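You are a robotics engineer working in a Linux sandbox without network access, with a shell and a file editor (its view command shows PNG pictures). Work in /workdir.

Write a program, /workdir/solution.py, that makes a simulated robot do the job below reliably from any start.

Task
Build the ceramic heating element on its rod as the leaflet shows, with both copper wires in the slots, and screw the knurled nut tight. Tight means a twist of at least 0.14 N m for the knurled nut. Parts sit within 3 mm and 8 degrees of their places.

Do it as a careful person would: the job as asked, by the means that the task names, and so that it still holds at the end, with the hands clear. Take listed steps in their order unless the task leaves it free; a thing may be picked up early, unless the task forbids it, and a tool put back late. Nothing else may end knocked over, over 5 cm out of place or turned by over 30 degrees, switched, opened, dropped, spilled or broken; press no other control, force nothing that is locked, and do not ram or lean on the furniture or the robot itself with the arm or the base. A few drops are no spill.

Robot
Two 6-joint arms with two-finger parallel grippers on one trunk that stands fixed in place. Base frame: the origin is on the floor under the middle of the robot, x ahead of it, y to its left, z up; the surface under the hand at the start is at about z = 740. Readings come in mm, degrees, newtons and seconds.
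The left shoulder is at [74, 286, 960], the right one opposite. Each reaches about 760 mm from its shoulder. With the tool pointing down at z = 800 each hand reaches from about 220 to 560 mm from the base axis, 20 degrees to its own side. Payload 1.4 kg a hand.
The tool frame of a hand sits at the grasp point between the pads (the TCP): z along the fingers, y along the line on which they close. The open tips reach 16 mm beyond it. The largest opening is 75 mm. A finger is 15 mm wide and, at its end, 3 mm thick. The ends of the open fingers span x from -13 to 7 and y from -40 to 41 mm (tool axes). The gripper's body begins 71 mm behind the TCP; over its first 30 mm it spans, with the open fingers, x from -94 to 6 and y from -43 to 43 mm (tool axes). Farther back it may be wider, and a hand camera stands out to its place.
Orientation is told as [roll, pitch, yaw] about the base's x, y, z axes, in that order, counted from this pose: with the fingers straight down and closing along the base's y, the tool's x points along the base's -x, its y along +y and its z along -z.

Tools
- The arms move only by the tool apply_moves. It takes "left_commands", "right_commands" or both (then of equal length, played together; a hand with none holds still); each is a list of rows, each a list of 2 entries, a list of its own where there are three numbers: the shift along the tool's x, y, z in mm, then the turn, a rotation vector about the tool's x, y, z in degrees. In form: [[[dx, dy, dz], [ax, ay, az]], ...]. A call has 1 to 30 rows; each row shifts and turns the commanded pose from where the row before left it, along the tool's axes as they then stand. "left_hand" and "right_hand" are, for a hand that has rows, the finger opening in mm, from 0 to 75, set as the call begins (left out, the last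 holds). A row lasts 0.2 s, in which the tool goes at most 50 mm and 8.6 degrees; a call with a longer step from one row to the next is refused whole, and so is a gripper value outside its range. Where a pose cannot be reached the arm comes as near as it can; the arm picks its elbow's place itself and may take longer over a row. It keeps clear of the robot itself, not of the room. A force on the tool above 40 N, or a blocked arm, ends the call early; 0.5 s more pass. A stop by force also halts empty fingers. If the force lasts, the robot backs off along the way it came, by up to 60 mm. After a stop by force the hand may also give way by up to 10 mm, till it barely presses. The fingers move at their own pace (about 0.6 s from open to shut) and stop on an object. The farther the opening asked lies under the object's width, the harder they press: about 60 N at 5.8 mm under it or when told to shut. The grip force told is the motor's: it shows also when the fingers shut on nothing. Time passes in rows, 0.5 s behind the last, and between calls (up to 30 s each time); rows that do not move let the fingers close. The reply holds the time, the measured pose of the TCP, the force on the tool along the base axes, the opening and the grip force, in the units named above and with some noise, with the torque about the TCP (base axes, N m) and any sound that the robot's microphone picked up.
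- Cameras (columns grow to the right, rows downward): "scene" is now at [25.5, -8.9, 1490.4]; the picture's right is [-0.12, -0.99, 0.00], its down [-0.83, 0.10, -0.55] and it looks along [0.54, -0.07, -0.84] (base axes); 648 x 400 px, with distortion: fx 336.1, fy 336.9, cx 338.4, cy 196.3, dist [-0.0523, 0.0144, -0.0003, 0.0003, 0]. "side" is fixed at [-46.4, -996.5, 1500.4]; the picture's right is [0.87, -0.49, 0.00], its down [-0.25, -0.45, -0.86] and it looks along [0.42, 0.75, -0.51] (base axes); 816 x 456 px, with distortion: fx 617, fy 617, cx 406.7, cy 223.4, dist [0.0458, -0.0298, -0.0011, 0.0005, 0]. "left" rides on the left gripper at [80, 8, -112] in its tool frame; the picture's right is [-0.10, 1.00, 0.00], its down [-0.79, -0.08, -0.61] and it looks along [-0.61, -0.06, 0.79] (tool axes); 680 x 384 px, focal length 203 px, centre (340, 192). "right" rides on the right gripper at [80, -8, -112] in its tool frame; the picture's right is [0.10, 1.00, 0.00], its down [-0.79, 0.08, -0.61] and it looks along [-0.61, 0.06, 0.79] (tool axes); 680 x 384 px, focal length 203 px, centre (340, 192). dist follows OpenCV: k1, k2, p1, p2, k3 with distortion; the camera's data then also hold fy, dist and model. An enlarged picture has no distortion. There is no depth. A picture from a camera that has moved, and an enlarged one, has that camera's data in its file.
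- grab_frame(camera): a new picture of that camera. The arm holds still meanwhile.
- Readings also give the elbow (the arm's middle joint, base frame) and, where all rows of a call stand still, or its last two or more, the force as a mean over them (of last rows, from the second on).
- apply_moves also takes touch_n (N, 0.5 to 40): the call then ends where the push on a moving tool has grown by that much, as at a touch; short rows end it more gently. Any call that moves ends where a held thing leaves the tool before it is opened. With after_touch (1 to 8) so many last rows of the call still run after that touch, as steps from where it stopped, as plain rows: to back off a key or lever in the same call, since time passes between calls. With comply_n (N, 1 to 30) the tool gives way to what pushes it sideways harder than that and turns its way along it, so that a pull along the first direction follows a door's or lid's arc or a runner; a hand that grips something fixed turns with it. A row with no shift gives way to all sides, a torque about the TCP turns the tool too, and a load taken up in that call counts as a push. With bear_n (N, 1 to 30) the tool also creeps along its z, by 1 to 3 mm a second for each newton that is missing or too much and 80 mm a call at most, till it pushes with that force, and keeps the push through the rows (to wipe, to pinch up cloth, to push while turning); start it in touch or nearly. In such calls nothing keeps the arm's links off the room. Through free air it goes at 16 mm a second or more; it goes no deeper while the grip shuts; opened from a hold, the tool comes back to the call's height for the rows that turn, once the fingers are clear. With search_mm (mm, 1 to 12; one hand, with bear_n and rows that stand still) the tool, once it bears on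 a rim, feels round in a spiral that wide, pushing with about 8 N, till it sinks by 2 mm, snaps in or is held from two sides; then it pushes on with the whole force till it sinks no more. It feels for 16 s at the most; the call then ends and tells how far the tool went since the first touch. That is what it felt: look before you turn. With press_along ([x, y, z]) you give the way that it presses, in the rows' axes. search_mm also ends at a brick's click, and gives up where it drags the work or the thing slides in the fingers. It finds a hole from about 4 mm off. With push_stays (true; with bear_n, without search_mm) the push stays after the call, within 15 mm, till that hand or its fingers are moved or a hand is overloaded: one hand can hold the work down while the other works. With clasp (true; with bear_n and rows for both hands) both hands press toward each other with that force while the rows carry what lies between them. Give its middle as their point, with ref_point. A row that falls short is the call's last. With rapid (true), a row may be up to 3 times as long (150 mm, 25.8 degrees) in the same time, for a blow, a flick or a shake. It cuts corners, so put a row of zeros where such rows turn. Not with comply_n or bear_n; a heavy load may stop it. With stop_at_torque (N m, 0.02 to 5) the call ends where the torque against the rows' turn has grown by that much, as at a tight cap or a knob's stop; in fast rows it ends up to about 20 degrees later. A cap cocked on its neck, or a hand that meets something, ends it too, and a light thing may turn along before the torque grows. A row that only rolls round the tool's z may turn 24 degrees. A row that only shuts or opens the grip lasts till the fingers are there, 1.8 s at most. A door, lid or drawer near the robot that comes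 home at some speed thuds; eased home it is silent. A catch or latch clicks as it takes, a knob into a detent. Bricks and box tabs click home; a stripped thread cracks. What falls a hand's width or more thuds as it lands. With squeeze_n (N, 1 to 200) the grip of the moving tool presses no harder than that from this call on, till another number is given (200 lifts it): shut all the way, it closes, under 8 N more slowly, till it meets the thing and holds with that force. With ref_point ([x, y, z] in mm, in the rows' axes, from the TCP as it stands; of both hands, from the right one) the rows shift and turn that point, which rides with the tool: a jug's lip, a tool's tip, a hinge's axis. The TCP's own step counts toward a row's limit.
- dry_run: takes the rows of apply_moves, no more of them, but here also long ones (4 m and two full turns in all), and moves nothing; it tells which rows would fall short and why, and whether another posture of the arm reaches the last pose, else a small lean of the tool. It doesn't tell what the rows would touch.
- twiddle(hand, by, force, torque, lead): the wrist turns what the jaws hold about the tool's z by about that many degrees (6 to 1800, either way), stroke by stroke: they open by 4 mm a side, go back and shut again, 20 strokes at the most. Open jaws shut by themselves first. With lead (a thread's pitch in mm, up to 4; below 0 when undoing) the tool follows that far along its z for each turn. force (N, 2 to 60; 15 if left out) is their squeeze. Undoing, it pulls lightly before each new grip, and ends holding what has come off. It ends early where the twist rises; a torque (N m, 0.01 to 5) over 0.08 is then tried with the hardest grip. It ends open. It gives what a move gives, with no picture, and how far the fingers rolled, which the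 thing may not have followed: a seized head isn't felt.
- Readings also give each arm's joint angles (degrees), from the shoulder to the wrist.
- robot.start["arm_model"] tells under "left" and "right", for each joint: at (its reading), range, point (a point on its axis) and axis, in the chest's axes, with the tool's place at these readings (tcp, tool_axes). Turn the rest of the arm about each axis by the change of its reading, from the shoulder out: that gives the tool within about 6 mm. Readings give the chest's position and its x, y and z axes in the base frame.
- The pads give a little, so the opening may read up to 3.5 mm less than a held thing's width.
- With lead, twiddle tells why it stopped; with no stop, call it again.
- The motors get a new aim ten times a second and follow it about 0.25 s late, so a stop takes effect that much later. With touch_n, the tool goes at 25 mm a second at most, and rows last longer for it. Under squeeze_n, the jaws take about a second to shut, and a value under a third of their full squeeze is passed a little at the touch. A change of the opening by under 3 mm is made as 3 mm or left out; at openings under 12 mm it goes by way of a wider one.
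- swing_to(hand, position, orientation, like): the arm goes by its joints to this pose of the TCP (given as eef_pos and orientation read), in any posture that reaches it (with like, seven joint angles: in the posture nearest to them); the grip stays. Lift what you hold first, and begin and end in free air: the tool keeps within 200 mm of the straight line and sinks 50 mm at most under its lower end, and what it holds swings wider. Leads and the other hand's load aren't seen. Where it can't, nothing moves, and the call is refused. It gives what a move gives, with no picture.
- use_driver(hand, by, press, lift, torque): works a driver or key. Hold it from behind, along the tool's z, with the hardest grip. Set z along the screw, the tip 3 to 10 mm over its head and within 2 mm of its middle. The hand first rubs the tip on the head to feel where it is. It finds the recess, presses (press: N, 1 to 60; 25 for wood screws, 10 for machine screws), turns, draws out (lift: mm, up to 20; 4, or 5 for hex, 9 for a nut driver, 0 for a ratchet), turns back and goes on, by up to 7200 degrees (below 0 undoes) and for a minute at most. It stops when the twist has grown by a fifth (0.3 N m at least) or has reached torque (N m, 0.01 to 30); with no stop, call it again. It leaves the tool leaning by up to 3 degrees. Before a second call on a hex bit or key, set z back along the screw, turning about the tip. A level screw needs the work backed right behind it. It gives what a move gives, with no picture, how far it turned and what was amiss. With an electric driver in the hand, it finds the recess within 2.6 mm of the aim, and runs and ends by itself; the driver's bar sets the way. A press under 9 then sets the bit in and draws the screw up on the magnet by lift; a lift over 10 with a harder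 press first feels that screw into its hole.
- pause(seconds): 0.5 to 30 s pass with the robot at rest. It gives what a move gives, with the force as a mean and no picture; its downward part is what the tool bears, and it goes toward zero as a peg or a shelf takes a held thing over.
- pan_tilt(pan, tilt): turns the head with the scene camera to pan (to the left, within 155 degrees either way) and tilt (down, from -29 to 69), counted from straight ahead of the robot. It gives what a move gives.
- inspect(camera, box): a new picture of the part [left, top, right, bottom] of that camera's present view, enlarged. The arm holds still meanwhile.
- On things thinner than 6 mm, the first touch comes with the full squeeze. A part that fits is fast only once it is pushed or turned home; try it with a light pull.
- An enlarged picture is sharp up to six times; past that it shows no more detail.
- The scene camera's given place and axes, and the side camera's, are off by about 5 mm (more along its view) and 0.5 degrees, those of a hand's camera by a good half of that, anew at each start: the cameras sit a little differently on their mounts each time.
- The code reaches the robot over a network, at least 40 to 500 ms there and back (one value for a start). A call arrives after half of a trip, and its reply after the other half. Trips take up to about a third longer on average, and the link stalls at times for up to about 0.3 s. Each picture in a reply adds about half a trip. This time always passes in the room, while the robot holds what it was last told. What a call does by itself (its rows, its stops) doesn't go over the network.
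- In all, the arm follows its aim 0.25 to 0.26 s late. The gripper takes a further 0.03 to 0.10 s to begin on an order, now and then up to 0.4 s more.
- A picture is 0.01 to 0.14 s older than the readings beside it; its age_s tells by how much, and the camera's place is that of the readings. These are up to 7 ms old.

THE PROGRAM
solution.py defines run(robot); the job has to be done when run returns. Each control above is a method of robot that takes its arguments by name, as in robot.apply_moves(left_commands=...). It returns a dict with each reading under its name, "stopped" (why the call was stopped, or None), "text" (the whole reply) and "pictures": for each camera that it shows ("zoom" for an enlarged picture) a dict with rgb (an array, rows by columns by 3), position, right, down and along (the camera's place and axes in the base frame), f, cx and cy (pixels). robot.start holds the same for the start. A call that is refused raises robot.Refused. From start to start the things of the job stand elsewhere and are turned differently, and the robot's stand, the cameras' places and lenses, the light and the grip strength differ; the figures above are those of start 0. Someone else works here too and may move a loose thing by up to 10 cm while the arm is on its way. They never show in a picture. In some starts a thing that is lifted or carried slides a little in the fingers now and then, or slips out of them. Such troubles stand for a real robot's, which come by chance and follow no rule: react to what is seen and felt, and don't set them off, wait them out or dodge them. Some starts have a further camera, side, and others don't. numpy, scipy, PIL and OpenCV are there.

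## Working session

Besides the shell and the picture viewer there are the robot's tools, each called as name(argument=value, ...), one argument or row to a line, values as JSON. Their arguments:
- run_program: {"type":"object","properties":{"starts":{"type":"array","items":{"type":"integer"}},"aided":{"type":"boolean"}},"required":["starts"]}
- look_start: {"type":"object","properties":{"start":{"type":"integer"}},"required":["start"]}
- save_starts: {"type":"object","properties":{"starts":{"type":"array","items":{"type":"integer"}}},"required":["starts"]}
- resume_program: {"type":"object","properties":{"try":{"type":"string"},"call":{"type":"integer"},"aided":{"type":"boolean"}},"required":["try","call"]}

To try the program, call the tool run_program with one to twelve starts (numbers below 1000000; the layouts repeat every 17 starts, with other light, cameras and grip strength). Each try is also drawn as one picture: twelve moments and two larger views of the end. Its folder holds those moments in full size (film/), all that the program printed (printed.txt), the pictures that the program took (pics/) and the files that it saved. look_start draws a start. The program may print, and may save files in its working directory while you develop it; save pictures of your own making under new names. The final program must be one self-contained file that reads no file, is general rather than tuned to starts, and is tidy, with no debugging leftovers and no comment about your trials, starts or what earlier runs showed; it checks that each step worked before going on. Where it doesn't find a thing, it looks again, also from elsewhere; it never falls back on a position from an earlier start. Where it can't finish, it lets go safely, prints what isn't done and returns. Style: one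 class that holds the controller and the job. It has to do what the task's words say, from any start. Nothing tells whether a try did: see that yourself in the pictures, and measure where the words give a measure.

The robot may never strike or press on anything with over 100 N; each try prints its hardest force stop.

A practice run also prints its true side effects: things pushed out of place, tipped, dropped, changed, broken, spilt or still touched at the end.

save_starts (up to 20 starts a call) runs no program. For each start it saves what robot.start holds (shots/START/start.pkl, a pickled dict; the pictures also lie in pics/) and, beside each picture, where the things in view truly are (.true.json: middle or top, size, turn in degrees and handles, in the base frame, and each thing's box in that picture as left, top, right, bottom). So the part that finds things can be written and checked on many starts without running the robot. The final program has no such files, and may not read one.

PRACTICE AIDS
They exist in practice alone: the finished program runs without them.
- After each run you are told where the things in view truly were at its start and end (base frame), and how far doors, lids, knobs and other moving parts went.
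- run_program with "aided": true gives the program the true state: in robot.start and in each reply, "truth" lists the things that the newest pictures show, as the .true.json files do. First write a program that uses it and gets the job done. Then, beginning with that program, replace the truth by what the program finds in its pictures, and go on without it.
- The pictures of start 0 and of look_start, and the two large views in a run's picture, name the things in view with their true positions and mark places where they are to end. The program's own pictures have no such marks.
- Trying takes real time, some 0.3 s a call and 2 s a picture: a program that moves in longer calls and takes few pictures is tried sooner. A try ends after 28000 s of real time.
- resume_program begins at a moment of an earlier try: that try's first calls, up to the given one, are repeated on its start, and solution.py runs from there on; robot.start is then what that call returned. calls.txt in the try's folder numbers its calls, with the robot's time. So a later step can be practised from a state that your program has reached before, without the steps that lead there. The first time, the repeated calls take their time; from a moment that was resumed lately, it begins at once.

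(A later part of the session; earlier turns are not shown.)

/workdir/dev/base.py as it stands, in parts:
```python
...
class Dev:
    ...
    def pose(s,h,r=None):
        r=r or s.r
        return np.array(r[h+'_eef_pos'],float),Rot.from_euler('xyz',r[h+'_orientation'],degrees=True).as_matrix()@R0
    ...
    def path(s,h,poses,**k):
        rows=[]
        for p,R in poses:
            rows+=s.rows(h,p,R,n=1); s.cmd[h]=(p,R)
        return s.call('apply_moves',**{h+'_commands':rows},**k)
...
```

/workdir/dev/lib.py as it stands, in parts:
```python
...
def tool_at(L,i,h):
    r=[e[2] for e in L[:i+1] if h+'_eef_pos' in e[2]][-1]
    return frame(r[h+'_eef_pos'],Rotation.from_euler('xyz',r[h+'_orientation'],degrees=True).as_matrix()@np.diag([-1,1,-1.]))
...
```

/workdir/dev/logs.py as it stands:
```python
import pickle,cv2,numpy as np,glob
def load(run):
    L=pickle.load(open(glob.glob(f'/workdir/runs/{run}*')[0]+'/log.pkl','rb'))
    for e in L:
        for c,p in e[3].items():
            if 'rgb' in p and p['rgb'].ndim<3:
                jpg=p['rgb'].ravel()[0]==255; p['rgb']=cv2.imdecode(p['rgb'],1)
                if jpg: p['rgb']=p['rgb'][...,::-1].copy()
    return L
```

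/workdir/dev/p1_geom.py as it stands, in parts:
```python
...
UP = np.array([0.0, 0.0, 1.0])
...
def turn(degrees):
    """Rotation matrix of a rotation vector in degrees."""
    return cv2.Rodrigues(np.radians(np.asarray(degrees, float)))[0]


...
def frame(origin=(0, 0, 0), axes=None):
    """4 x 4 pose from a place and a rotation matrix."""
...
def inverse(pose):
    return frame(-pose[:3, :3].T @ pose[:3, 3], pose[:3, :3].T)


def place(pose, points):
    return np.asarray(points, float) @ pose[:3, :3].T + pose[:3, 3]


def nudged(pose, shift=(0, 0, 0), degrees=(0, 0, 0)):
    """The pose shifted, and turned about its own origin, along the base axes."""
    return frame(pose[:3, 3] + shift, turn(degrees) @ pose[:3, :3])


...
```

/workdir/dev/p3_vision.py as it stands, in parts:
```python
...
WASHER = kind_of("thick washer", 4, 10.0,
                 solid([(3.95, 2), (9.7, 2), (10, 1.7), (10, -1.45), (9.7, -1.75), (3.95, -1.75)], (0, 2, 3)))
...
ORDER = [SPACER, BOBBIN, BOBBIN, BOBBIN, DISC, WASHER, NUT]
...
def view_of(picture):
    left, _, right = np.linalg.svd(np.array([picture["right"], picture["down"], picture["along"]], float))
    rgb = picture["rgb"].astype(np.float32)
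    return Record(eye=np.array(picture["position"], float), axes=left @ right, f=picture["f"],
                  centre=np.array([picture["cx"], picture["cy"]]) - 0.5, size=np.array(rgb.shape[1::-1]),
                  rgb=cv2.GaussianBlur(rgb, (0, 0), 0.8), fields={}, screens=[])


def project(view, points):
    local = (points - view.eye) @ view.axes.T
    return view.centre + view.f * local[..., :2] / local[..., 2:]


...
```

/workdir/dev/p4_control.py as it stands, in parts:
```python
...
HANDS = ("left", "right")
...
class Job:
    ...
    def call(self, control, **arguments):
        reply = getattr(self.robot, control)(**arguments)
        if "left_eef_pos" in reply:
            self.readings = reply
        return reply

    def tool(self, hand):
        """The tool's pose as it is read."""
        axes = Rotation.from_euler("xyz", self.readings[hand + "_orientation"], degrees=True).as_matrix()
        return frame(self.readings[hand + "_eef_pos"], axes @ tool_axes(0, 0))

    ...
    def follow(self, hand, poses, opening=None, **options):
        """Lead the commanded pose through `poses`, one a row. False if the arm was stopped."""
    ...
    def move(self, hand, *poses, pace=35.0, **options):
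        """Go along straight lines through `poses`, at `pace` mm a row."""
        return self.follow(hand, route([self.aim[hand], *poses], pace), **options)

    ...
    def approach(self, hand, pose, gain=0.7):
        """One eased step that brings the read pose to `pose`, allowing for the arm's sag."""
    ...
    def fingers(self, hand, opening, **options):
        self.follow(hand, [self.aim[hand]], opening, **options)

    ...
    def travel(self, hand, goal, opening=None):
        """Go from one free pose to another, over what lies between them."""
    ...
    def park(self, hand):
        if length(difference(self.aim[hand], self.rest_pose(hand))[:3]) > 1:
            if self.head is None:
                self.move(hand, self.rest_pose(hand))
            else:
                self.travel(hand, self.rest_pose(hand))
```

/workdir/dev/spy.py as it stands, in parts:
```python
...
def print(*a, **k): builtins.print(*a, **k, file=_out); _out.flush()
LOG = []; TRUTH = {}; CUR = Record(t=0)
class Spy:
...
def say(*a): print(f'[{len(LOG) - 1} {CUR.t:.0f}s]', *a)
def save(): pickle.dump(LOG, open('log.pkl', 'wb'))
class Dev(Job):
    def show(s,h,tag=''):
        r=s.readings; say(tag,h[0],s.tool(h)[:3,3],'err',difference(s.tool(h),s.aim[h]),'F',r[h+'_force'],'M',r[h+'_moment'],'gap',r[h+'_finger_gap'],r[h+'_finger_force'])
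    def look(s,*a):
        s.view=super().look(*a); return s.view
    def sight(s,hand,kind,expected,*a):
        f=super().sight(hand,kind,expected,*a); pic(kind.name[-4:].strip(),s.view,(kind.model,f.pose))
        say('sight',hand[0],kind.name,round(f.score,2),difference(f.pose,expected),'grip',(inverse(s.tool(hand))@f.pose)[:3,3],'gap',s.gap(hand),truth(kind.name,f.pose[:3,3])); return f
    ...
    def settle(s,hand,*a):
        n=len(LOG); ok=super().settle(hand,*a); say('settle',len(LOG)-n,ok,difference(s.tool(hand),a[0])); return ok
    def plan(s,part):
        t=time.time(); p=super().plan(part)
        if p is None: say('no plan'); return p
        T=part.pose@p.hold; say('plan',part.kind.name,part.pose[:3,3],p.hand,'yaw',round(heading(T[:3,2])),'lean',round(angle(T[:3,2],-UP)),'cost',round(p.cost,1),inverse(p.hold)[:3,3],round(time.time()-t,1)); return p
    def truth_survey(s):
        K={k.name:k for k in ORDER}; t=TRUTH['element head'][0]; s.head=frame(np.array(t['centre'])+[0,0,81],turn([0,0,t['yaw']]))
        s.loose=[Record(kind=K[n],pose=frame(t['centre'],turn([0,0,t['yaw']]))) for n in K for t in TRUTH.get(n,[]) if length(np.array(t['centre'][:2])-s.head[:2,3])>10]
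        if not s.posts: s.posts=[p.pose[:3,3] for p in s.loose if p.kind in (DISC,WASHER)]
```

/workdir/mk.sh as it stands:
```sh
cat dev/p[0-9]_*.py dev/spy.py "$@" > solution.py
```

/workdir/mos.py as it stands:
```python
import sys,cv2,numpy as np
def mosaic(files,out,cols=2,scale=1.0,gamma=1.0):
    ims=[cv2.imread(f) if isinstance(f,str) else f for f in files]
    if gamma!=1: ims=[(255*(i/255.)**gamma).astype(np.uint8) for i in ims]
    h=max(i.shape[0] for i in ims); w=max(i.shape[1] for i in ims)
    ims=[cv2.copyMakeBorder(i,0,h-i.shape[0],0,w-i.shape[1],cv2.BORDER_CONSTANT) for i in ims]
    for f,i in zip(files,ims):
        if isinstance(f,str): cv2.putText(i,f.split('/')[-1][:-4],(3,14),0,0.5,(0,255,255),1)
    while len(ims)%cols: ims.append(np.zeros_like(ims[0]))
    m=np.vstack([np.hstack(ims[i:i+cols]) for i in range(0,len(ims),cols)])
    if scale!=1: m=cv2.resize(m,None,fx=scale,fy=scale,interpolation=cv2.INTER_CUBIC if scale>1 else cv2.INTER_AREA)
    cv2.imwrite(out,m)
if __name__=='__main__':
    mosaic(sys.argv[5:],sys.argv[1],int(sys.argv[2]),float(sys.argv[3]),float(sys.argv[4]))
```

```bash
cd /workdir && ls runs/012_start1 | head -80 | tr '\n' ' '; python3 mos.py /tmp/m.png 2 1 1 runs/012_start1/v0167* runs/012_start1/v0170* runs/012_start1/v0173* runs/012_start1/v0165_top* ; python3 - <<'E'
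exec(open('/workdir/dev/lib.py').read())
import pickle
L=pickle.load(open('runs/012_start1/log.pkl','rb'))
for i in range(170,176):
    e=L[i]; print(i,e[0],{k:v for k,v in e[1].items() if 'commands' not in k}, e[2].get('right_eef_pos'),e[2].get('right_finger_gap'),e[2].get('right_finger_force'),[ (t['centre'],t['tilt']) for t in e[2].get('truth',[]) if 'washer' in t['name']])
print(L[174][2]['text'])
E
```

```text
calls.txt film film.png log.pkl out.txt pics printed.txt solution.py v0006_acer.jpg v0009_acer.jpg v0011_acer.jpg v0014_acer.jpg v0016_acer.jpg v0018_rod.jpg v0022_acer.jpg v0024_rod.jpg v0027_acer.jpg v0035_rod.jpg v0035_top.jpg v0038_bbin.jpg v0041_bbin.jpg v0046_bbin.jpg v0049_bbin.jpg v0051_bbin.jpg v0053_rod.jpg v0053_top.jpg v0056_bbin.jpg v0058_rod.jpg v0058_top.jpg v0063_bbin.jpg v0071_rod.jpg v0071_top.jpg v0074_bbin.jpg v0077_bbin.jpg v0081_bbin.jpg v0084_bbin.jpg v0086_bbin.jpg v0088_rod.jpg v0088_top.jpg v0093_bbin.jpg v0095_rod.jpg v0095_top.jpg v0099_bbin.jpg v0105_rod.jpg v0105_top.jpg v0107_bbin.jpg v0110_bbin.jpg v0113_bbin.jpg v0116_bbin.jpg v0118_bbin.jpg v0119_rod.jpg v0119_top.jpg v0124_bbin.jpg v0125_rod.jpg v0125_top.jpg v0129_bbin.jpg v0134_rod.jpg v0134_top.jpg v0137_disc.jpg v0140_disc.jpg v0143_disc.jpg v0146_disc.jpg v0148_disc.jpg v0149_rod.jpg v0149_top.jpg v0152_disc.jpg v0153_rod.jpg v0153_top.jpg v0161_disc.jpg v0165_rod.jpg v0165_top.jpg v0167_sher.jpg v0170_sher.jpg v0173_sher.jpg 170 inspect {'camera': 'right', 'box': [269.4043296868408, 117.52226667237791, 408.9322879700802, 196.31452546761903]} None None None [([460.0, -110.0, 763.0], 0)]
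171 apply_moves {} [445.9, -123.1, 763.7] 40.0 0.1 [([460.0, -110.0, 763.0], 0)]
172 apply_moves {} [445.5, -124.3, 761.1] 40.0 0.2 [([460.0, -110.0, 763.0], 0)]
173 inspect {'camera': 'right', 'box': [270.5587289406486, 134.31934663734827, 409.3243431231988, 212.6811052345531]} None None None [([460.0, -110.0, 763.0], 0)]
174 apply_moves {'squeeze_n': 22.0, 'right_hand': 0.0} [445.7, -123.9, 764.1] 0.0 44.2 [([461.0, -110.0, 763.0], 0)]
175 apply_moves {} [442.6, -125.6, 810.9] 0.0 43.4 [([461.0, -110.0, 763.0], 0)]
t: 322.2
left_eef_pos: [230.4, 466.2, 999.1]
left_orientation: [-0.2, -15.2, 20.0]
left_force: [-0.9, -0.5, -0.2]
left_mean force: [-0.29, -0.7, -0.59]
left_moment: [-0.01, -0.01, 0.02]
left_finger_gap: 60.5
left_finger_force: 0.0
left_joint angles: [-44.5, -11.2, 0.0, 109.5, 67.9, 83.6, -23.7]
left_elbow: [38.0, 277.9, 1219.0]
right_eef_pos: [445.7, -123.9, 764.1]
right_orientation: [-1.1, -41.7, 20.3]
right_force: [-0.8, -0.1, 2.7]
right_mean force: [-0.9, -0.34, 1.0]
right_moment: [0.04, -0.02, 0.01]
right_finger_gap: 0.0
right_finger_force: 44.2
right_joint angles: [26.0, 31.9, 0.0, 128.6, -22.1, 94.8, 4.3]
right_elbow: [203.9, -229.9, 1184.0]
right joints allow a turn about the tool's z of: [110.0, -120.0]
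chest position: [0.1, -0.2, 960.0]
chest axes: [[1.0, 0.0, 0.0], [0.0, 1.0, 0.0], [0.0, 0.0, 1.0]]
head pan, tilt: [0.0, 55.0]
```

View /tmp/m.png

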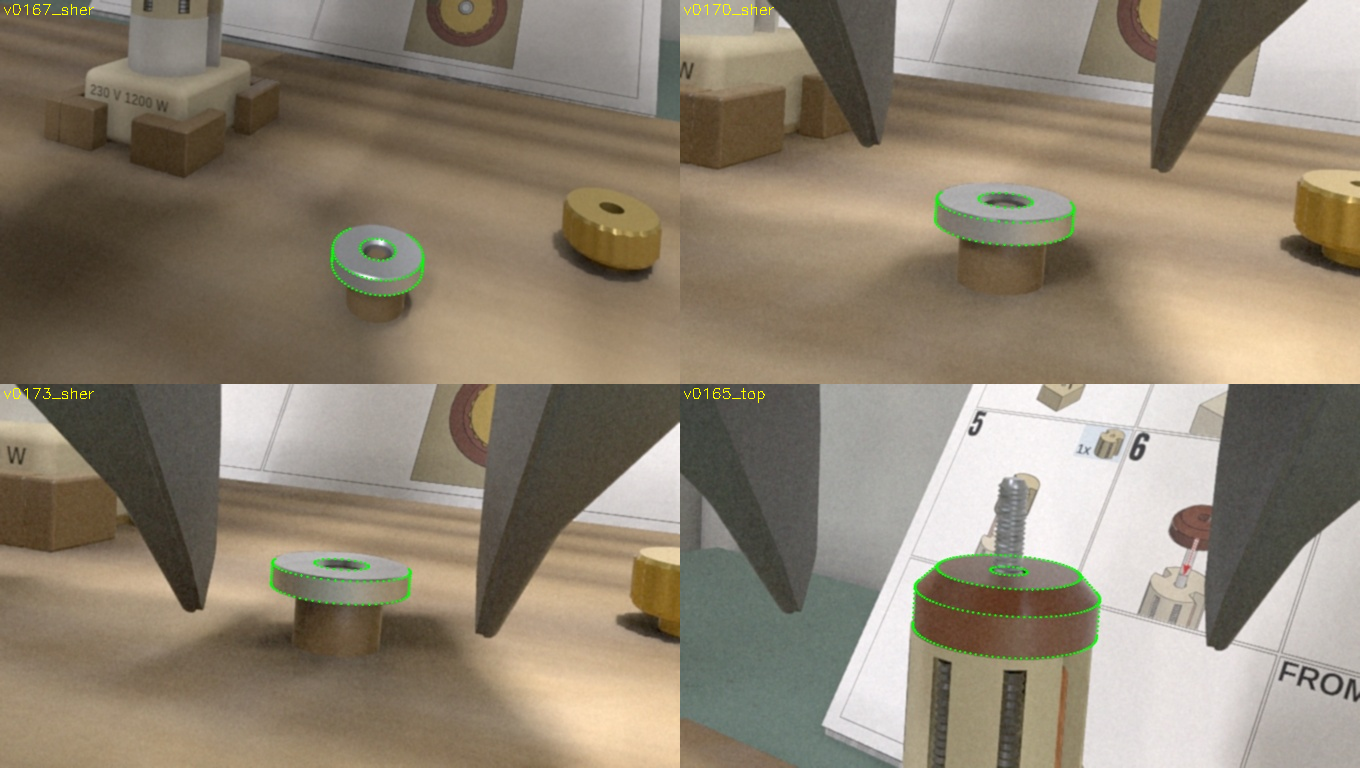

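```bash
cd /workdir && cat dev/logs.py && cat > dev/t12.py <<'E'
exec(open('/workdir/dev/lib.py').read())
L=load('012_start1') if False else None
import pickle
L=pickle.load(open('runs/012_start1/log.pkl','rb'))
def getview(L,i,c='zoom'):
    p=dict(L[i][3][c]); p['rgb']=cv2.imdecode(p['rgb'],1)[...,::-1]; return view_of(p)
ims=[]
for i,h,gap in ((173,'right',40),(143,'right',55.8),(11,'left',55.1),(113,'left',55.4)):
    v=getview(L,i); T=tool_at(L,i,h)
    im=(255*(v.rgb[...,::-1]/v.rgb.max())**.5).astype(np.uint8).copy()
    for s in (1,-1):
        P=np.array([(7,0,-30),(7,0,16),(-5,0,16),(-40,0,-19)],float)+[0,s*gap/2,0]
        q=project(v,place(T,P)); cv2.polylines(im,[np.round(q*16).astype(np.int32)],False,(0,255,0),1,cv2.LINE_AA,4)
    cv2.imwrite(f'/tmp/f{i}.png',im[::-1,::-1]); ims.append(f'/tmp/f{i}.png')
    print(i,(inverse(T)@frame(v.eye))[:3,3],v.f)
import os; os.system('python3 mos.py /tmp/m.png 2 1 1 '+' '.join(ims))
E
python3 dev/t12.py
```

```text
import pickle,cv2,numpy as np,glob
def load(run):
    L=pickle.load(open(glob.glob(f'/workdir/runs/{run}*')[0]+'/log.pkl','rb'))
    for e in L:
        for c,p in e[3].items():
            if 'rgb' in p and p['rgb'].ndim<3:
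                jpg=p['rgb'].ravel()[0]==255; p['rgb']=cv2.imdecode(p['rgb'],1)
                if jpg: p['rgb']=p['rgb'][...,::-1].copy()
    return L
173 [  78.99   -6.73 -111.71] 992.3
143 [  79.21   -7.04 -111.29] 993.2
11 [  79.12    6.3  -112.07] 989.7
113 [  79.41    5.93 -111.96] 1001.2
```

View /tmp/m.png

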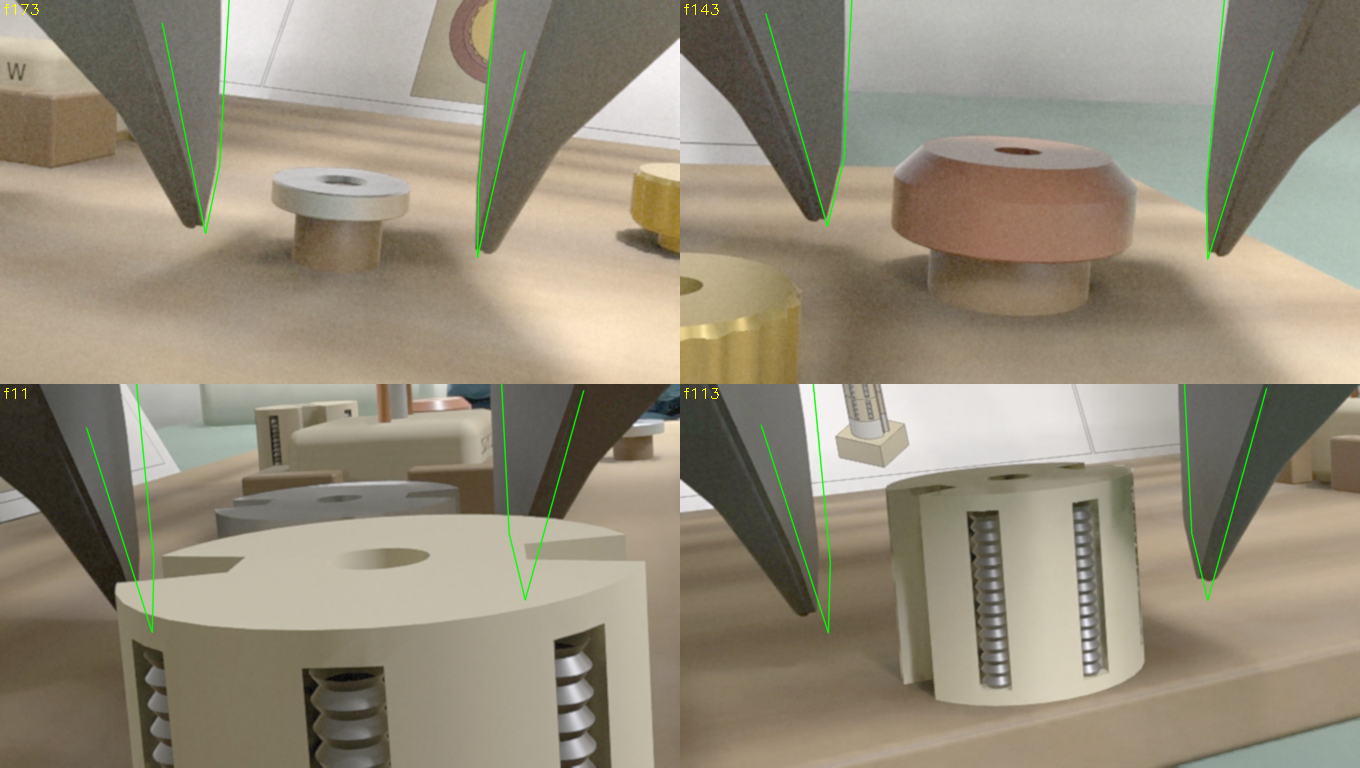

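```bash
cd /workdir && python3 - <<'E'
import re
s=open('dev/spy.py').read()
s=s.replace("t=TRUTH['element head'][0]; s.head=frame(np.array(t['centre'])+[0,0,81],turn([0,0,t['yaw']]))","s.head=s.head if s.head is not None else frame([520,TRUTH['end disc'][0]['centre'][1]+210,914],turn([0,0,-90]))")
s+='''    def snap(s):
        d={k:v for k,v in s.__dict__.items() if k not in('robot','view')}
        d['readings']={k:v for k,v in d['readings'].items() if k!='pictures'}
        d['lenses']={k:Record(**{a:b for a,b in v.__dict__.items() if a!='rgb'}) for k,v in d['lenses'].items()}
        pickle.dump(d,open(f'state_{len(LOG)-1:04d}.pkl','wb')); say('snap')
    def fingerpic(s,h,tag,span=55):
        T=s.tool(h); v=s.look(h,place(T,[3,0,10]),span); im=(255*(v.rgb[...,::-1]/v.rgb.max())**.6).astype(np.uint8).copy()
        cv2.imwrite(f'v{len(LOG)-1:04d}_{tag}.jpg',im[::-1,::-1]); return v
def restored(robot,blob):
    import base64,zlib
    s=Dev.__new__(Dev); s.__dict__.update(pickle.loads(zlib.decompress(base64.b64decode(blob)))); s.robot=Spy(robot)
    K={k.name:k for k in ORDER}
    for p in s.loose+[s.load]*bool(s.load): p.kind=K[p.kind.name]
    return s
'''
open('dev/spy.py','w').write(s)
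E
cat > blob.py <<'E'
import sys,base64,zlib
open('/workdir/dev/blob.py','w').write('BLOB=%r\n'%base64.b64encode(zlib.compress(open(sys.argv[1],'rb').read())).decode())
E
cat > dev/e10.py <<'E'
def run(robot):
    s=Dev(Spy(robot))
    try:
        for h in HANDS: s.park(h)
        s.call('pan_tilt',pan=0,tilt=55); s.call('grab_frame',camera='scene'); s.truth_survey()
        part=[p for p in s.loose if p.kind is WASHER][0]; plan=s.plan(part); h=plan.hand; pose=part.pose; kind=WASHER
        s.travel(h,nudged(pose@plan.hold,45*UP),40)
        fit=s.sight(h,kind,pose,24,85,(20,5))
        s.move(h,nudged(fit.pose@plan.hold,36*UP),nudged(fit.pose@plan.hold,16*UP),pace=12)
        s.approach(h,nudged(fit.pose@plan.hold,7*UP))
        for gp in ((3,0,10),(1,0,12),(4,0,7),(0,0,9)):
            hold=plan.hold@frame(inverse(plan.hold)[:3,3]-gp)
            for _ in range(2):
                fit=s.sight(h,kind,fit.pose,6,55,(5,2)); s.settle(h,fit.pose@hold,1,1)
            fit=s.sight(h,kind,fit.pose,6,55,(5,2)); s.show(h,'before')
            s.fingers(h,25); s.show(h,'25'); s.fingerpic(h,'25')
            s.fingers(h,0,squeeze_n=22); s.show(h,'0'); s.fingerpic(h,'0')
            s.follow(h,[s.aim[h]]*4); s.show(h,'0b'); fit=s.sight(h,kind,fit.pose,6,55,(5,2))
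            s.fingers(h,40)
    except Exception: print(traceback.format_exc())
    save()
E
sh mk.sh dev/e10.py
```

```text
(no output)
```

run_program(
  starts=[1,8],
  aided=true,
)

```text
start 1: the program ran to its end; ended at 103 s after 64 calls; force stops 1, the hardest at 41 N; side effects: none; picture: runs/013_start1/film.png
truly, at the start (base frame, mm): cold spacer middle [503.0, 117.0, 763.0], turned 6.0 degrees; wound bobbin middle [411.0, 176.0, 766.0], turned 101.0 degrees; wound bobbin middle [479.0, 189.0, 766.0], turned 7.0 degrees; wound bobbin middle [569.0, -74.0, 766.0], turned -65.0 degrees; end disc middle [550.0, -210.0, 767.0], turned -90.0 degrees; thick washer middle [460.0, -110.0, 763.0], turned -90.0 degrees; knurled nut middle [509.0, -163.0, 759.0], turned -168.0 degrees; blue t-shirt middle [472.0, -448.0, 784.0], its own corners (two of the hem, then the upper outer ends) [[378.0, -456.0, 743.0], [482.0, -429.0, 742.0], [391.0, -576.0, 752.0], [403.0, -388.0, 741.0]], the middle of its top edge [582.0, -479.0, 744.0], 12% lying open; element head middle [520.0, 0.0, 833.0], turned -90.0 degrees; element kit board middle [520.0, 0.0, 754.0], turned -90.0 degrees; folded blue t-shirt middle [381.0, -802.0, 769.0], turned -89.0 degrees; folded blue t-shirt middle [387.0, -798.0, 749.0], turned -91.0 degrees
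truly, at the end (base frame, mm): cold spacer middle [503.0, 117.0, 763.0], turned 6.0 degrees; wound bobbin middle [411.0, 176.0, 766.0], turned 101.0 degrees; wound bobbin middle [479.0, 189.0, 766.0], turned 7.0 degrees; wound bobbin middle [569.0, -74.0, 766.0], turned -65.0 degrees; end disc middle [550.0, -210.0, 767.0], turned -90.0 degrees; thick washer middle [461.0, -110.0, 763.0], turned 168.0 degrees; knurled nut middle [510.0, -163.0, 759.0], turned -168.0 degrees; element head middle [520.0, 0.0, 833.0], turned -90.0 degrees; element kit board middle [520.0, 0.0, 754.0], turned -90.0 degrees; blue t-shirt middle [472.0, -448.0, 784.0], its own corners (two of the hem, then the upper outer ends) [[378.0, -456.0, 743.0], [482.0, -429.0, 742.0], [391.0, -576.0, 752.0], [403.0, -388.0, 741.0]], the middle of its top edge [582.0, -479.0, 744.0], 12% lying open; dry element leaflet middle [783.0, 13.0, 873.0], turned -94.0 degrees

start 8: the program ran to its end; ended at 147 s after 71 calls; force stops 0; side effects: none; picture: runs/013_start8/film.png
truly, at the start (base frame, mm): cold spacer middle [631.0, 189.0, 763.0], turned 15.0 degrees; wound bobbin middle [552.0, 241.0, 766.0], turned 51.0 degrees; wound bobbin middle [540.0, 125.0, 766.0], turned 151.0 degrees; wound bobbin middle [447.0, 208.0, 766.0], turned -11.0 degrees; end disc middle [550.0, -210.0, 767.0], turned -90.0 degrees; thick washer middle [460.0, -110.0, 763.0], turned -90.0 degrees; knurled nut middle [400.0, 37.0, 759.0], turned -75.0 degrees; blue t-shirt middle [472.0, -447.0, 784.0], its own corners (two of the hem, then the upper outer ends) [[378.0, -455.0, 743.0], [482.0, -428.0, 742.0], [391.0, -576.0, 752.0], [403.0, -388.0, 741.0]], the middle of its top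 edge [582.0, -479.0, 744.0], 12% lying open; folded blue t-shirt middle [381.0, -802.0, 769.0], turned -89.0 degrees; folded blue t-shirt middle [387.0, -798.0, 749.0], turned -91.0 degrees
truly, at the end (base frame, mm): cold spacer middle [631.0, 189.0, 763.0], turned 15.0 degrees; wound bobbin middle [552.0, 241.0, 766.0], turned 51.0 degrees; wound bobbin middle [540.0, 125.0, 766.0], turned 151.0 degrees; wound bobbin middle [447.0, 208.0, 766.0], turned -11.0 degrees; end disc middle [550.0, -210.0, 767.0], turned -90.0 degrees; thick washer middle [461.0, -110.0, 763.0], turned -51.0 degrees; knurled nut middle [400.0, 37.0, 759.0], turned -75.0 degrees; element head middle [520.0, 0.0, 833.0], turned -90.0 degrees; element kit board middle [520.0, 0.0, 754.0], turned -90.0 degrees; blue t-shirt middle [472.0, -447.0, 784.0], its own corners (two of the hem, then the upper outer ends) [[378.0, -455.0, 743.0], [482.0, -428.0, 742.0], [391.0, -576.0, 752.0], [403.0, -388.0, 741.0]], the middle of its top edge [582.0, -479.0, 744.0], 12% lying open; dry element leaflet middle [773.0, 106.0, 873.0], turned -92.0 degrees; folded blue t-shirt middle [381.0, -802.0, 769.0], turned -89.0 degrees; folded blue t-shirt middle [387.0, -798.0, 749.0], turned -91.0 degrees
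```

```bash
cd /workdir && cat runs/013_start1/out.txt | cut -c1-220; echo; cat runs/013_start8/out.txt | cut -c1-220;  python3 mos.py /tmp/m.png 4 0.6 1 runs/013_start1/v*_25.jpg runs/013_start1/v*_0.jpg runs/013_start8/v*_25.jpg runs/013_start8/v*_0.jpg
```

```text
[4 5s] plan thick washer [ 460. -110.  763.] right yaw 19 lean 46 cost 1.3 [ 3. -0. 10.] 0.4
[6 10s] sight r thick washer 0.71 [-10.51 -12.12  -7.2   -2.     2.92   0.  ] grip [52.47 -7.21 40.46] gap 40.0 [(460, -110, 763, -90, 0)]
[9 15s] sight r thick washer 0.78 [ 0.14  0.09 -3.28 -0.32  0.79 -0.01] grip [10.29  0.23 18.09] gap 40.0 [(460, -110, 763, -90, 0)]
[13 30s] settle 4 True [-0.12 -0.35 -1.08  0.05  0.04 -0.06]
[14 30s] sight r thick washer 0.77 [ 1.59 -0.58 -0.78  0.04 -0.1   0.  ] grip [ 1.66 -0.8  10.81] gap 40.0 [(460, -110, 763, -90, 0)]
[18 45s] settle 4 True [-0.59 -0.76 -0.89 -0.07  0.11  0.07]
[19 45s] sight r thick washer 0.76 [-0.45  0.58  0.01  0.05  0.06 -0.01] grip [1.93 1.19 9.7 ] gap 40.0 [(460, -110, 763, -90, 0)]
[19 45s] before r [ 446.4 -124.7  760.3] err [-1.3   0.36 -1.71 -0.07  0.19  0.15] F [-0.6, -0.7, -1.0] M [0.0, -0.02, -0.02] gap 40.0 0.1
[20 46s] 25 r [ 446.5 -124.9  760.3] err [-1.2   0.16 -1.71 -0.18  0.05  0.02] F [-0.3, 0.2, -0.9] M [-0.02, 0.01, 0.06] gap 24.8 0.0
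[22 48s] 0 r [ 444.4 -123.3  762.5] err [-3.3   1.76  0.49  0.1   0.58  0.42] F [-2.8, -0.7, 3.3] M [0.01, -0.01, -0.01] gap 0.0 23.2
[24 50s] 0b r [ 444.4 -123.3  762.5] err [-3.3   1.76  0.49  0.1   0.58  0.42] F [-2.3, -0.9, 3.2] M [-0.01, -0.02, -0.01] gap 0.0 23.8
[25 50s] sight r thick washer 0.64 [ 0.85 -0.84  0.3   0.19 -0.51  0.01] grip [ 1.72 -1.93 12.45] gap 0.0 [(461, -110, 763, -99, 1)]
[27 52s] sight r thick washer 0.77 [ 0.04  0.12  0.04 -0.19  0.37 -0.  ] grip [ 1.88 -2.01 12.65] gap 40.0 [(461, -110, 763, -99, 0)]
[28 56s] settle 1 True [ 0.24  0.03  0.61 -0.01 -0.1  -0.13]
[29 56s] sight r thick washer 0.79 [-0.69  1.56 -0.36 -0.03  0.12 -0.  ] grip [ 1.93  1.78 12.45] gap 40.0 [(461, -110, 763, -99, 0)]
[31 63s] settle 2 True [ 0.21 -0.53 -0.44  0.06  0.12 -0.09]
[32 63s] sight r thick washer 0.74 [ 0.01 -0.69  0.02  0.08 -0.06 -0.  ] grip [ 0.86 -0.1  11.5 ] gap 40.0 [(461, -110, 763, -99, 0)]
[32 63s] before r [ 444.3 -124.   760.9] err [ 0.25  0.32 -1.03  0.01  0.08 -0.12] F [-0.6, 0.5, -0.4] M [-0.02, 0.02, 0.0] gap 40.0 0.1
[33 65s] 25 r [ 444.  -124.1  760.9] err [-0.05  0.22 -1.03 -0.06  0.27 -0.12] F [0.1, -0.7, -0.7] M [-0.01, 0.0, 0.01] gap 24.8 0.1
[35 67s] 0 r [ 442.2 -123.8  761.5] err [-1.85  0.52 -0.43  0.01  0.51  0.11] F [0.0, 0.2, 0.1] M [-0.01, 0.02, -0.02] gap 0.0 30.8
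[37 68s] 0b r [ 442.2 -123.8  761.5] err [-1.85  0.52 -0.43 -0.06  0.48  0.04] F [0.3, -0.1, -0.2] M [0.02, 0.01, 0.02] gap 0.0 31.0
[38 68s] sight r thick washer 0.66 [-0.02 -0.46  0.29  0.03 -0.04 -0.  ] grip [-0.31 -1.44 12.9 ] gap 0.0 [(460, -110, 763, -99, 0)]
[40 70s] sight r thick washer 0.74 [-0.28  0.2   0.02 -0.02  0.09 -0.  ] grip [-0.17 -1.5  12.76] gap 40.0 [(460, -110, 763, -99, 0)]
[42 77s] settle 2 True [ 0.63  0.01  0.47 -0.01 -0.18 -0.15]
[43 77s] sight r thick washer 0.75 [ 0.61  0.35  0.   -0.1  -0.01  0.01] grip [4.26 0.35 7.39] gap 40.0 [(460, -110, 763, -99, 0)]
[44 81s] settle 1 True [-0.27 -0.25 -0.03 -0.02  0.11  0.04]
[45 81s] sight r thick washer 0.77 [-0.14 -0.03  0.16  0.06  0.   -0.  ] grip [3.71 0.15 6.99] gap 40.0 [(460, -110, 763, -99, 0)]
[45 81s] before r [ 449.4 -122.5  759.9] err [-0.78  0.41 -0.32 -0.02  0.13  0.03] F [-0.6, -0.3, -0.2] M [0.01, 0.02, 0.0] gap 40.0 0.0
[46 83s] 25 r [ 449.5 -122.6  759.9] err [-0.68  0.31 -0.32 -0.02  0.13  0.03] F [0.2, 0.0, -0.1] M [0.01, -0.01, 0.0] gap 24.8 0.0
  !! stopped 48 apply_moves stopped in row 1 (right hand): the force on the tool passed its limit at 41 N (the readings are from after the stop); the commanded pose is now the measured one
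[48 85s] 0 r [ 445.8 -124.9  763.3] err [0. 0. 0. 0. 0. 0.] F [-3.0, -3.1, 4.1] M [0.01, -0.05, -0.07] gap 0.7 0.0
[50 86s] 0b r [ 445.8 -125.   763.4] err [ 0.   -0.1   0.1   0.04 -0.09  0.  ] F [-3.2, -0.8, 2.8] M [-0.01, 0.02, -0.04] gap 1.1 0.8
[51 86s] sight r thick washer 0.64 [ 0.62 -0.27  0.08  0.56 -0.63 -0.01] grip [ 2.27  1.   12.71] gap 1.1 [(461, -110, 763, -128, 1)]
[53 88s] sight r thick washer 0.77 [-0.07  0.11  0.14 -0.35  0.49  0.  ] grip [ 1.91  1.58 12.67] gap 40.0 [(461, -110, 763, -128, 0)]
[54 92s] settle 1 True [ 0.19  0.63  0.09  0.51 -0.21  0.19]
[55 92s] sight r thick washer 0.74 [-0.07  0.43 -1.18 -0.16  0.2   0.  ] grip [ 1.14 -0.16  9.72] gap 40.0 [(461, -110, 763, -128, 0)]
[56 96s] settle 1 True [-0.66 -0.62 -0.66  0.15 -0.07 -0.05]
[57 96s] sight r thick washer 0.73 [ 0.34 -0.76  0.1   0.01 -0.07  0.  ] grip [-1.15 -0.49  9.04] gap 40.0 [(461, -110, 763, -128, 0)]
[57 96s] before r [ 445.3 -124.1  757.3] err [-1.22  0.27 -0.92  0.45 -0.11  0.08] F [-0.3, -0.1, -1.3] M [0.05, 0.02, 0.0] gap 40.0 0.0
[58 97s] 25 r [ 445.3 -124.2  757.3] err [-1.22  0.17 -0.92  0.45 -0.11  0.08] F [-0.8, -0.5, -1.0] M [0.0, -0.02, -0.02] gap 24.8 0.1
[60 100s] 0 r [ 440.3 -124.9  755.7] err [-6.22 -0.53 -2.52  0.03  1.01  0.27] F [-0.2, -0.2, 0.8] M [0.01, 0.03, 0.0] gap 0.0 25.3
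[62 101s] 0b r [ 440.3 -124.9  755.7] err [-6.22 -0.53 -2.52  0.03  1.01  0.27] F [-0.6, 0.5, 0.5] M [0.01, 0.04, 0.02] gap 0.0 24.6
[63 101s] sight r thick washer 0.53 [ 0.06  0.16  0.12  0.13 -0.19 -0.  ] grip [-6.32 -1.33 11.04] gap 0.0 [(461, -110, 763, 168, 0)]

[4 5s] plan thick washer [ 460. -110.  763.] left yaw -4 lean 46 cost 1.3 [ 3.  0. 10.] 0.3
[6 11s] sight l thick washer 0.83 [-14.66   1.62   4.21  -0.22   1.68   0.  ] grip [45.66 -0.26 30.81] gap 40.0 [(460, -110, 763, -90, 0)]
[9 17s] sight l thick washer 0.81 [ 0.3   1.55 -3.16 -0.13  0.45  0.  ] grip [10.02  1.45 17.66] gap 40.0 [(460, -110, 763, -90, 0)]
[14 37s] settle 5 True [ 0.52 -0.45  0.36 -0.11 -0.3   0.14]
[15 37s] sight l thick washer 0.82 [ 0.2  -0.38 -0.65  0.03 -0.01 -0.  ] grip [ 3.98  0.06 10.49] gap 40.0 [(460, -110, 763, -90, 0)]
[18 49s] settle 3 True [ 0.32 -0.26  1.01 -0.05  0.01  0.01]
[19 49s] sight l thick washer 0.79 [-0.07  0.4  -0.12  0.01 -0.07 -0.  ] grip [ 4.09  0.65 10.52] gap 40.0 [(460, -110, 763, -90, 0)]
[19 49s] before l [ 441.4 -107.1  773.7] err [-1.3   0.41 -1.08  0.11  0.12 -0.08] F [0.3, 0.9, -0.2] M [-0.01, 0.02, -0.01] gap 40.0 0.2
[20 51s] 25 l [ 441.4 -107.1  773.7] err [-1.3   0.41 -1.08  0.11  0.12 -0.08] F [-0.4, 0.5, 0.2] M [0.0, 0.01, -0.01] gap 25.1 0.0
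[22 54s] 0 l [ 441.3 -107.1  773.7] err [-1.4   0.41 -1.08  0.11  0.12 -0.08] F [-0.2, 0.4, 0.0] M [0.01, 0.0, -0.03] gap 0.0 33.8
[24 56s] 0b l [ 441.3 -107.1  773.7] err [-1.4   0.41 -1.08  0.11  0.12 -0.08] F [-1.1, 1.6, 1.3] M [-0.04, 0.04, -0.02] gap 0.0 34.0
[25 56s] sight l thick washer 0.59 [ 0.29 -0.15 -0.06 -0.1  -0.12  0.  ] grip [ 3.84  0.53 10.84] gap 0.0 [(460, -110, 763, -90, 0)]
[27 58s] sight l thick washer 0.82 [-0.12  0.01  0.03  0.06  0.07 -0.  ] grip [ 3.91  0.52 10.73] gap 40.0 [(460, -110, 763, -90, 0)]
[30 70s] settle 3 True [-0.54 -0.4   0.02  0.05  0.12 -0.13]
[31 70s] sight l thick washer 0.8 [-0.16  0.18  0.01  0.07  0.08 -0.  ] grip [ 0.73  0.62 12.25] gap 40.0 [(460, -110, 763, -90, 0)]
[34 82s] settle 3 True [ 0.9  -0.47  0.4  -0.25 -0.15  0.27]
[35 82s] sight l thick washer 0.8 [-0.22 -0.4   0.23 -0.09 -0.07  0.  ] grip [ 1.97  0.01 11.34] gap 40.0 [(460, -110, 763, -90, 0)]
[35 82s] before l [ 439.1 -106.7  773. ] err [-1.44  1.02 -2.72  0.1  -0.02  0.1 ] F [0.5, 1.1, -0.3] M [-0.03, 0.02, -0.03] gap 40.0 0.0
[36 84s] 25 l [ 438.8 -106.5  772.8] err [-1.74  1.22 -2.92  0.17  0.08 -0.03] F [-0.2, 1.0, 0.2] M [-0.01, 0.0, -0.02] gap 25.1 0.2
[38 87s] 0 l [ 439.3 -106.5  774. ] err [-1.24  1.22 -1.72  0.24 -0.03  0.14] F [0.5, -0.4, 0.1] M [0.01, 0.04, 0.0] gap 0.0 34.1
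[40 89s] 0b l [ 439.3 -106.5  774. ] err [-1.24  1.22 -1.72  0.24 -0.03  0.14] F [-0.3, 0.2, -0.5] M [-0.04, 0.04, -0.02] gap 0.0 34.0
[41 89s] sight l thick washer 0.55 [ 0.07  0.06 -0.28 -0.02 -0.08  0.  ] grip [ 2.95 -0.16 12.17] gap 0.0 [(460, -110, 763, -90, 0)]
[43 91s] sight l thick washer 0.8 [-1.   -0.24  0.19  0.05  0.17 -0.  ] grip [ 3.18 -0.12 11.55] gap 40.0 [(460, -110, 763, -90, 0)]
[45 99s] settle 2 True [ 0.44  0.17 -0.42 -0.05 -0.08  0.11]
[46 99s] sight l thick washer 0.83 [ 1.47  0.58 -0.1   0.04 -0.07 -0.  ] grip [3.07 0.48 7.46] gap 40.0 [(460, -110, 763, -90, 0)]
[49 111s] settle 3 True [ 1.08  0.19  0.78 -0.09 -0.11  0.01]
[50 111s] sight l thick washer 0.83 [ 0.06 -0.32  0.01 -0.02  0.03  0.  ] grip [ 5.27 -0.56  6.87] gap 40.0 [(460, -110, 763, -90, 0)]
[50 111s] before l [ 445.2 -106.4  771.9] err [-1.3   2.2  -3.33  0.26  0.05  0.  ] F [0.7, -1.6, -0.4] M [0.02, 0.03, 0.01] gap 40.0 0.0
[51 114s] 25 l [ 444.5 -106.   771.7] err [-2.    2.6  -3.53  0.41  0.14 -0.06] F [0.8, 1.3, 0.1] M [-0.01, 0.02, -0.01] gap 25.1 0.0
[53 117s] 0 l [ 442.2 -104.5  773.1] err [-4.3   4.1  -2.13  1.22  0.38 -0.2 ] F [0.1, 0.6, 0.4] M [0.03, 0.01, 0.01] gap 0.0 17.6
[55 119s] 0b l [ 442.2 -104.5  773.1] err [-4.3   4.1  -2.13  1.22  0.38 -0.2 ] F [-0.4, 1.0, 0.6] M [0.02, 0.03, 0.03] gap 0.0 18.1
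[56 119s] sight l thick washer 0.52 [ 1.62  1.33 -0.01 -0.09 -0.31  0.  ] grip [ 2.69 -0.96 10.98] gap 0.0 [(461, -110, 763, -75, 0)]
[58 121s] sight l thick washer 0.81 [-0.21 -0.53 -0.07  0.02  0.25 -0.  ] grip [ 4.05 -0.1  10.78] gap 40.0 [(461, -110, 763, -75, 0)]
[59 125s] settle 1 True [ 0.18 -0.47  0.1   0.07  0.01 -0.03]
[60 125s] sight l thick washer 0.8 [-0.28 -0.18 -0.39  0.13  0.03 -0.  ] grip [0.67 0.25 9.02] gap 40.0 [(461, -110, 763, -75, 0)]
[63 137s] settle 3 True [ 0.45 -0.37 -0.02 -0.13 -0.01 -0.09]
[64 137s] sight l thick washer 0.82 [-0.43 -0.25  0.02  0.02  0.06 -0.  ] grip [0.62 0.08 8.36] gap 40.0 [(461, -110, 763, -75, 0)]
[64 137s] before l [ 441.5 -106.4  769.3] err [-0.99  1.58 -2.96  0.09 -0.05 -0.06] F [1.2, -0.3, -1.3] M [0.01, -0.01, -0.02] gap 40.0 0.1
[65 140s] 25 l [ 441.3 -106.5  769.2] err [-1.19  1.48 -3.06  0.17  0.05  0.01] F [0.9, 0.9, -0.4] M [0.0, 0.0, -0.02] gap 25.1 0.1
[67 142s] 0 l [ 440.3 -106.9  771.7] err [-2.19  1.08 -0.56  0.23 -0.05 -0.22] F [0.0, -0.6, 0.6] M [0.0, -0.01, 0.01] gap 0.0 21.0
[69 145s] 0b l [ 440.3 -106.9  771.7] err [-2.19  1.08 -0.56  0.23 -0.05 -0.22] F [-0.1, -1.1, 0.1] M [0.01, 0.0, 0.02] gap 0.0 21.2
[70 145s] sight l thick washer 0.52 [ 0.61  0.86  0.08 -0.22 -0.13  0.01] grip [ 0.99  1.58 11.21] gap 0.0 [(461, -110, 763, -51, 0)]
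```

View /tmp/m.png

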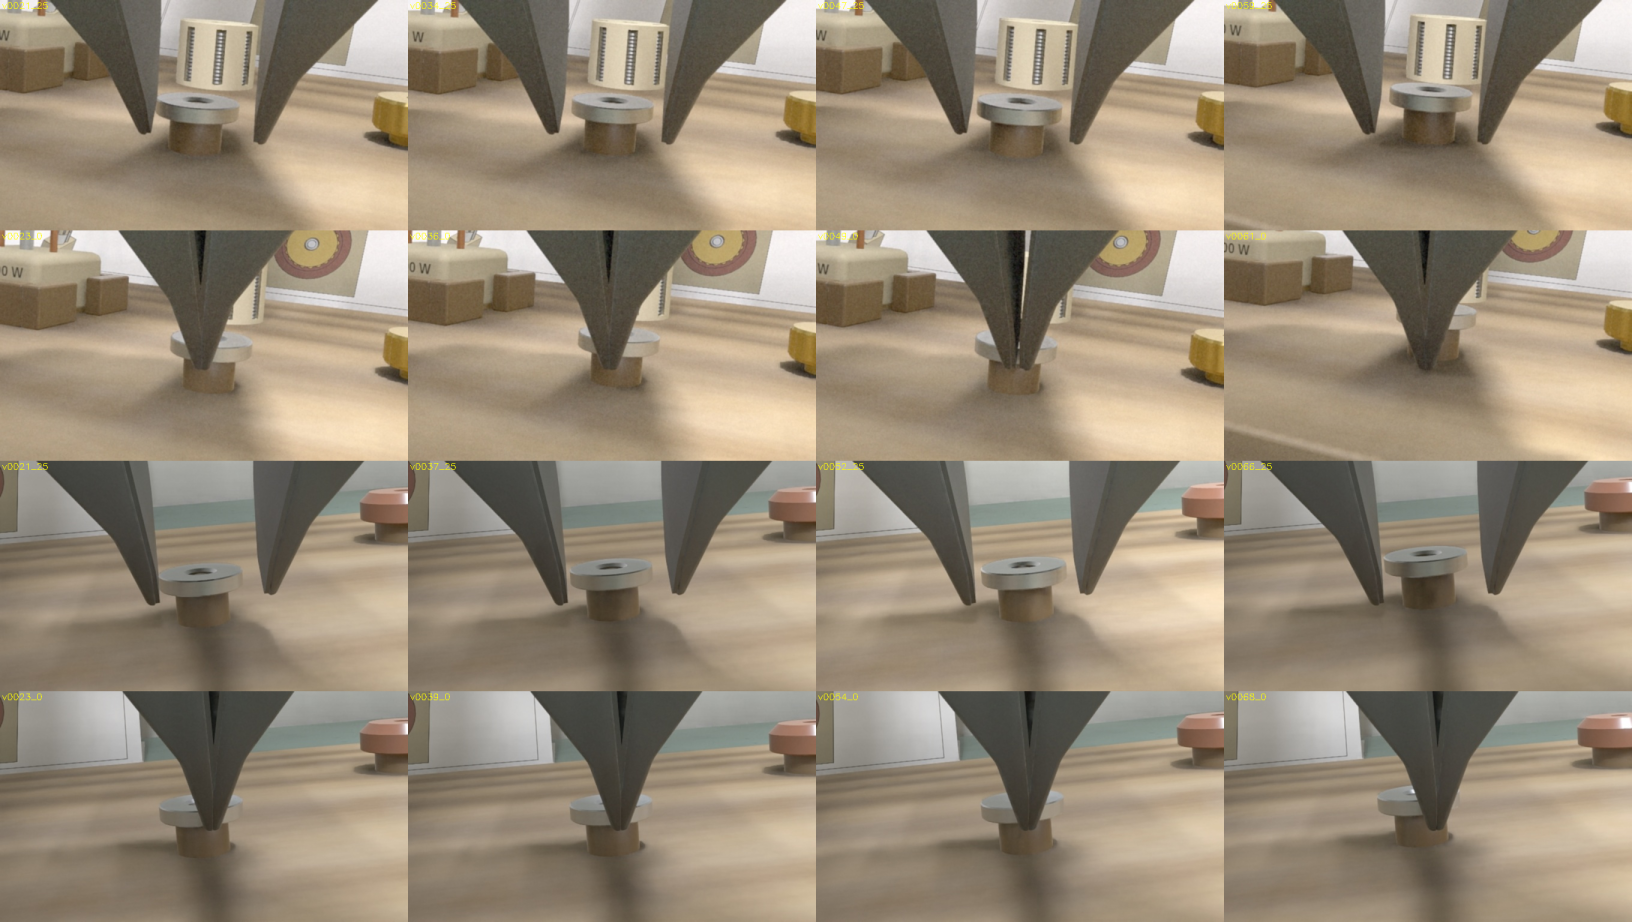

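```bash
cd /workdir && python3 - <<'E'
import json,glob
S={}
for f in glob.glob('shots/*/**/*.true.json',recursive=True):
    for t in json.load(open(f))['things']:
        S.setdefault(t['name'],set()).add(tuple(t.get('size',())))
for k,v in S.items(): print(k,list(v)[:8])
E
```

```text
cold spacer [(35.0, 35.0, 22.0)]
wound bobbin [(35.0, 35.0, 28.0)]
end disc [(35.0, 35.0, 12.0)]
thick washer [(20.0, 20.0, 4.0)]
knurled nut [(24.0, 24.0, 14.0)]
blue t-shirt [()]
folded blue t-shirt [(286.0, 372.0, 20.0)]
element head [(48.0, 48.0, 162.0)]
element kit board [(540.0, 260.0, 28.0)]
```

```bash
cd /workdir && cat > dev/t13.py <<'E'
exec(open('/workdir/dev/lib.py').read())
import json,os
K={k.name:k for k in ORDER}; R={}
for run in ('005_start0','005_start9','005_start10','005_start11','005_start16'):
    d='/workdir/runs/'+run
    L=load(run) if os.path.exists(d+'/log.pkl') else None
    print(run, L and len(L), sorted(os.listdir(d+'/pics'))[:40])
    break
E
python3 dev/t13.py; cat dev/e4.py; cat runs/005_start0/pics/$(ls runs/005_start0/pics | grep json | tail -1)
```

```text
005_start0 12 ['000_left.json', '000_left.png', '000_right.json', '000_right.png', '000_scene.json', '000_scene.png', '000_side.json', '000_side.png', '004_scene.json', '004_scene.png', '005_zoom.json', '005_zoom.png', '006_zoom.json', '006_zoom.png', '007_zoom.json', '007_zoom.png', '008_zoom.json', '008_zoom.png', '009_zoom.json', '009_zoom.png', '010_zoom.json', '010_zoom.png', '011_zoom.json', '011_zoom.png', '012_zoom.json', '012_zoom.png', '013_zoom.json', '013_zoom.png']
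def run(robot):
    d=Dev(robot)
    rng=np.random.default_rng(0)
    for h,sg in (('right',1),('left',-1)):
        d.move(h,[400,-150*sg,980],tool(30*sg,20))
        d.move(h,[520,0,955],tool(35*sg,42))
        A=d.arm[h]; q0=d.qc(h)
        for j in range(6):
            st=[.2,.2,.3,.3,.3,.3][j]
            for k,m in enumerate(list(range(1,8))+list(range(6,-8,-1))+list(range(-6,1))):
                q=q0.copy(); q[j]+=m*st
                d.path(h,[A.fk(q)])
                d.log[-1][2]['tag']=(h,'step',j,m*st,d.q(h)-q0)
                if k%3==0: d.zoom(h,[520,0,880],2.8); d.log[-1][2]['tag']=(h,'pic',j,m*st,d.q(h)-q0)
        for rep in (1,2):
          for trial in range(5):
            q1=q0+rng.normal(size=6)*.7
            amp=np.array([.8,.8,1.3,1,1,1]); n=26//rep
            d.path(h,[A.fk(q1+amp*(1-i/n)*(-1)**i) for i in range(n+1) for _ in range(rep)])
            print(h,'dither',rep,d.q(h)-q1,d.pose(h)[0]-d.cmd[h][0])
        d.move(h,[260,-450*sg,990],tool(0,10))
    d.save()
{"position": [28.1, -0.3, 1492.7], "right": [0.0004, -1.0, -0.0002], "down": [-0.8195, -0.0002, -0.5731], "along": [0.5731, 0.0004, -0.8195], "f": 2000.0, "cx": 79.8, "cy": 259.7, "age_s": 0.03}
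```

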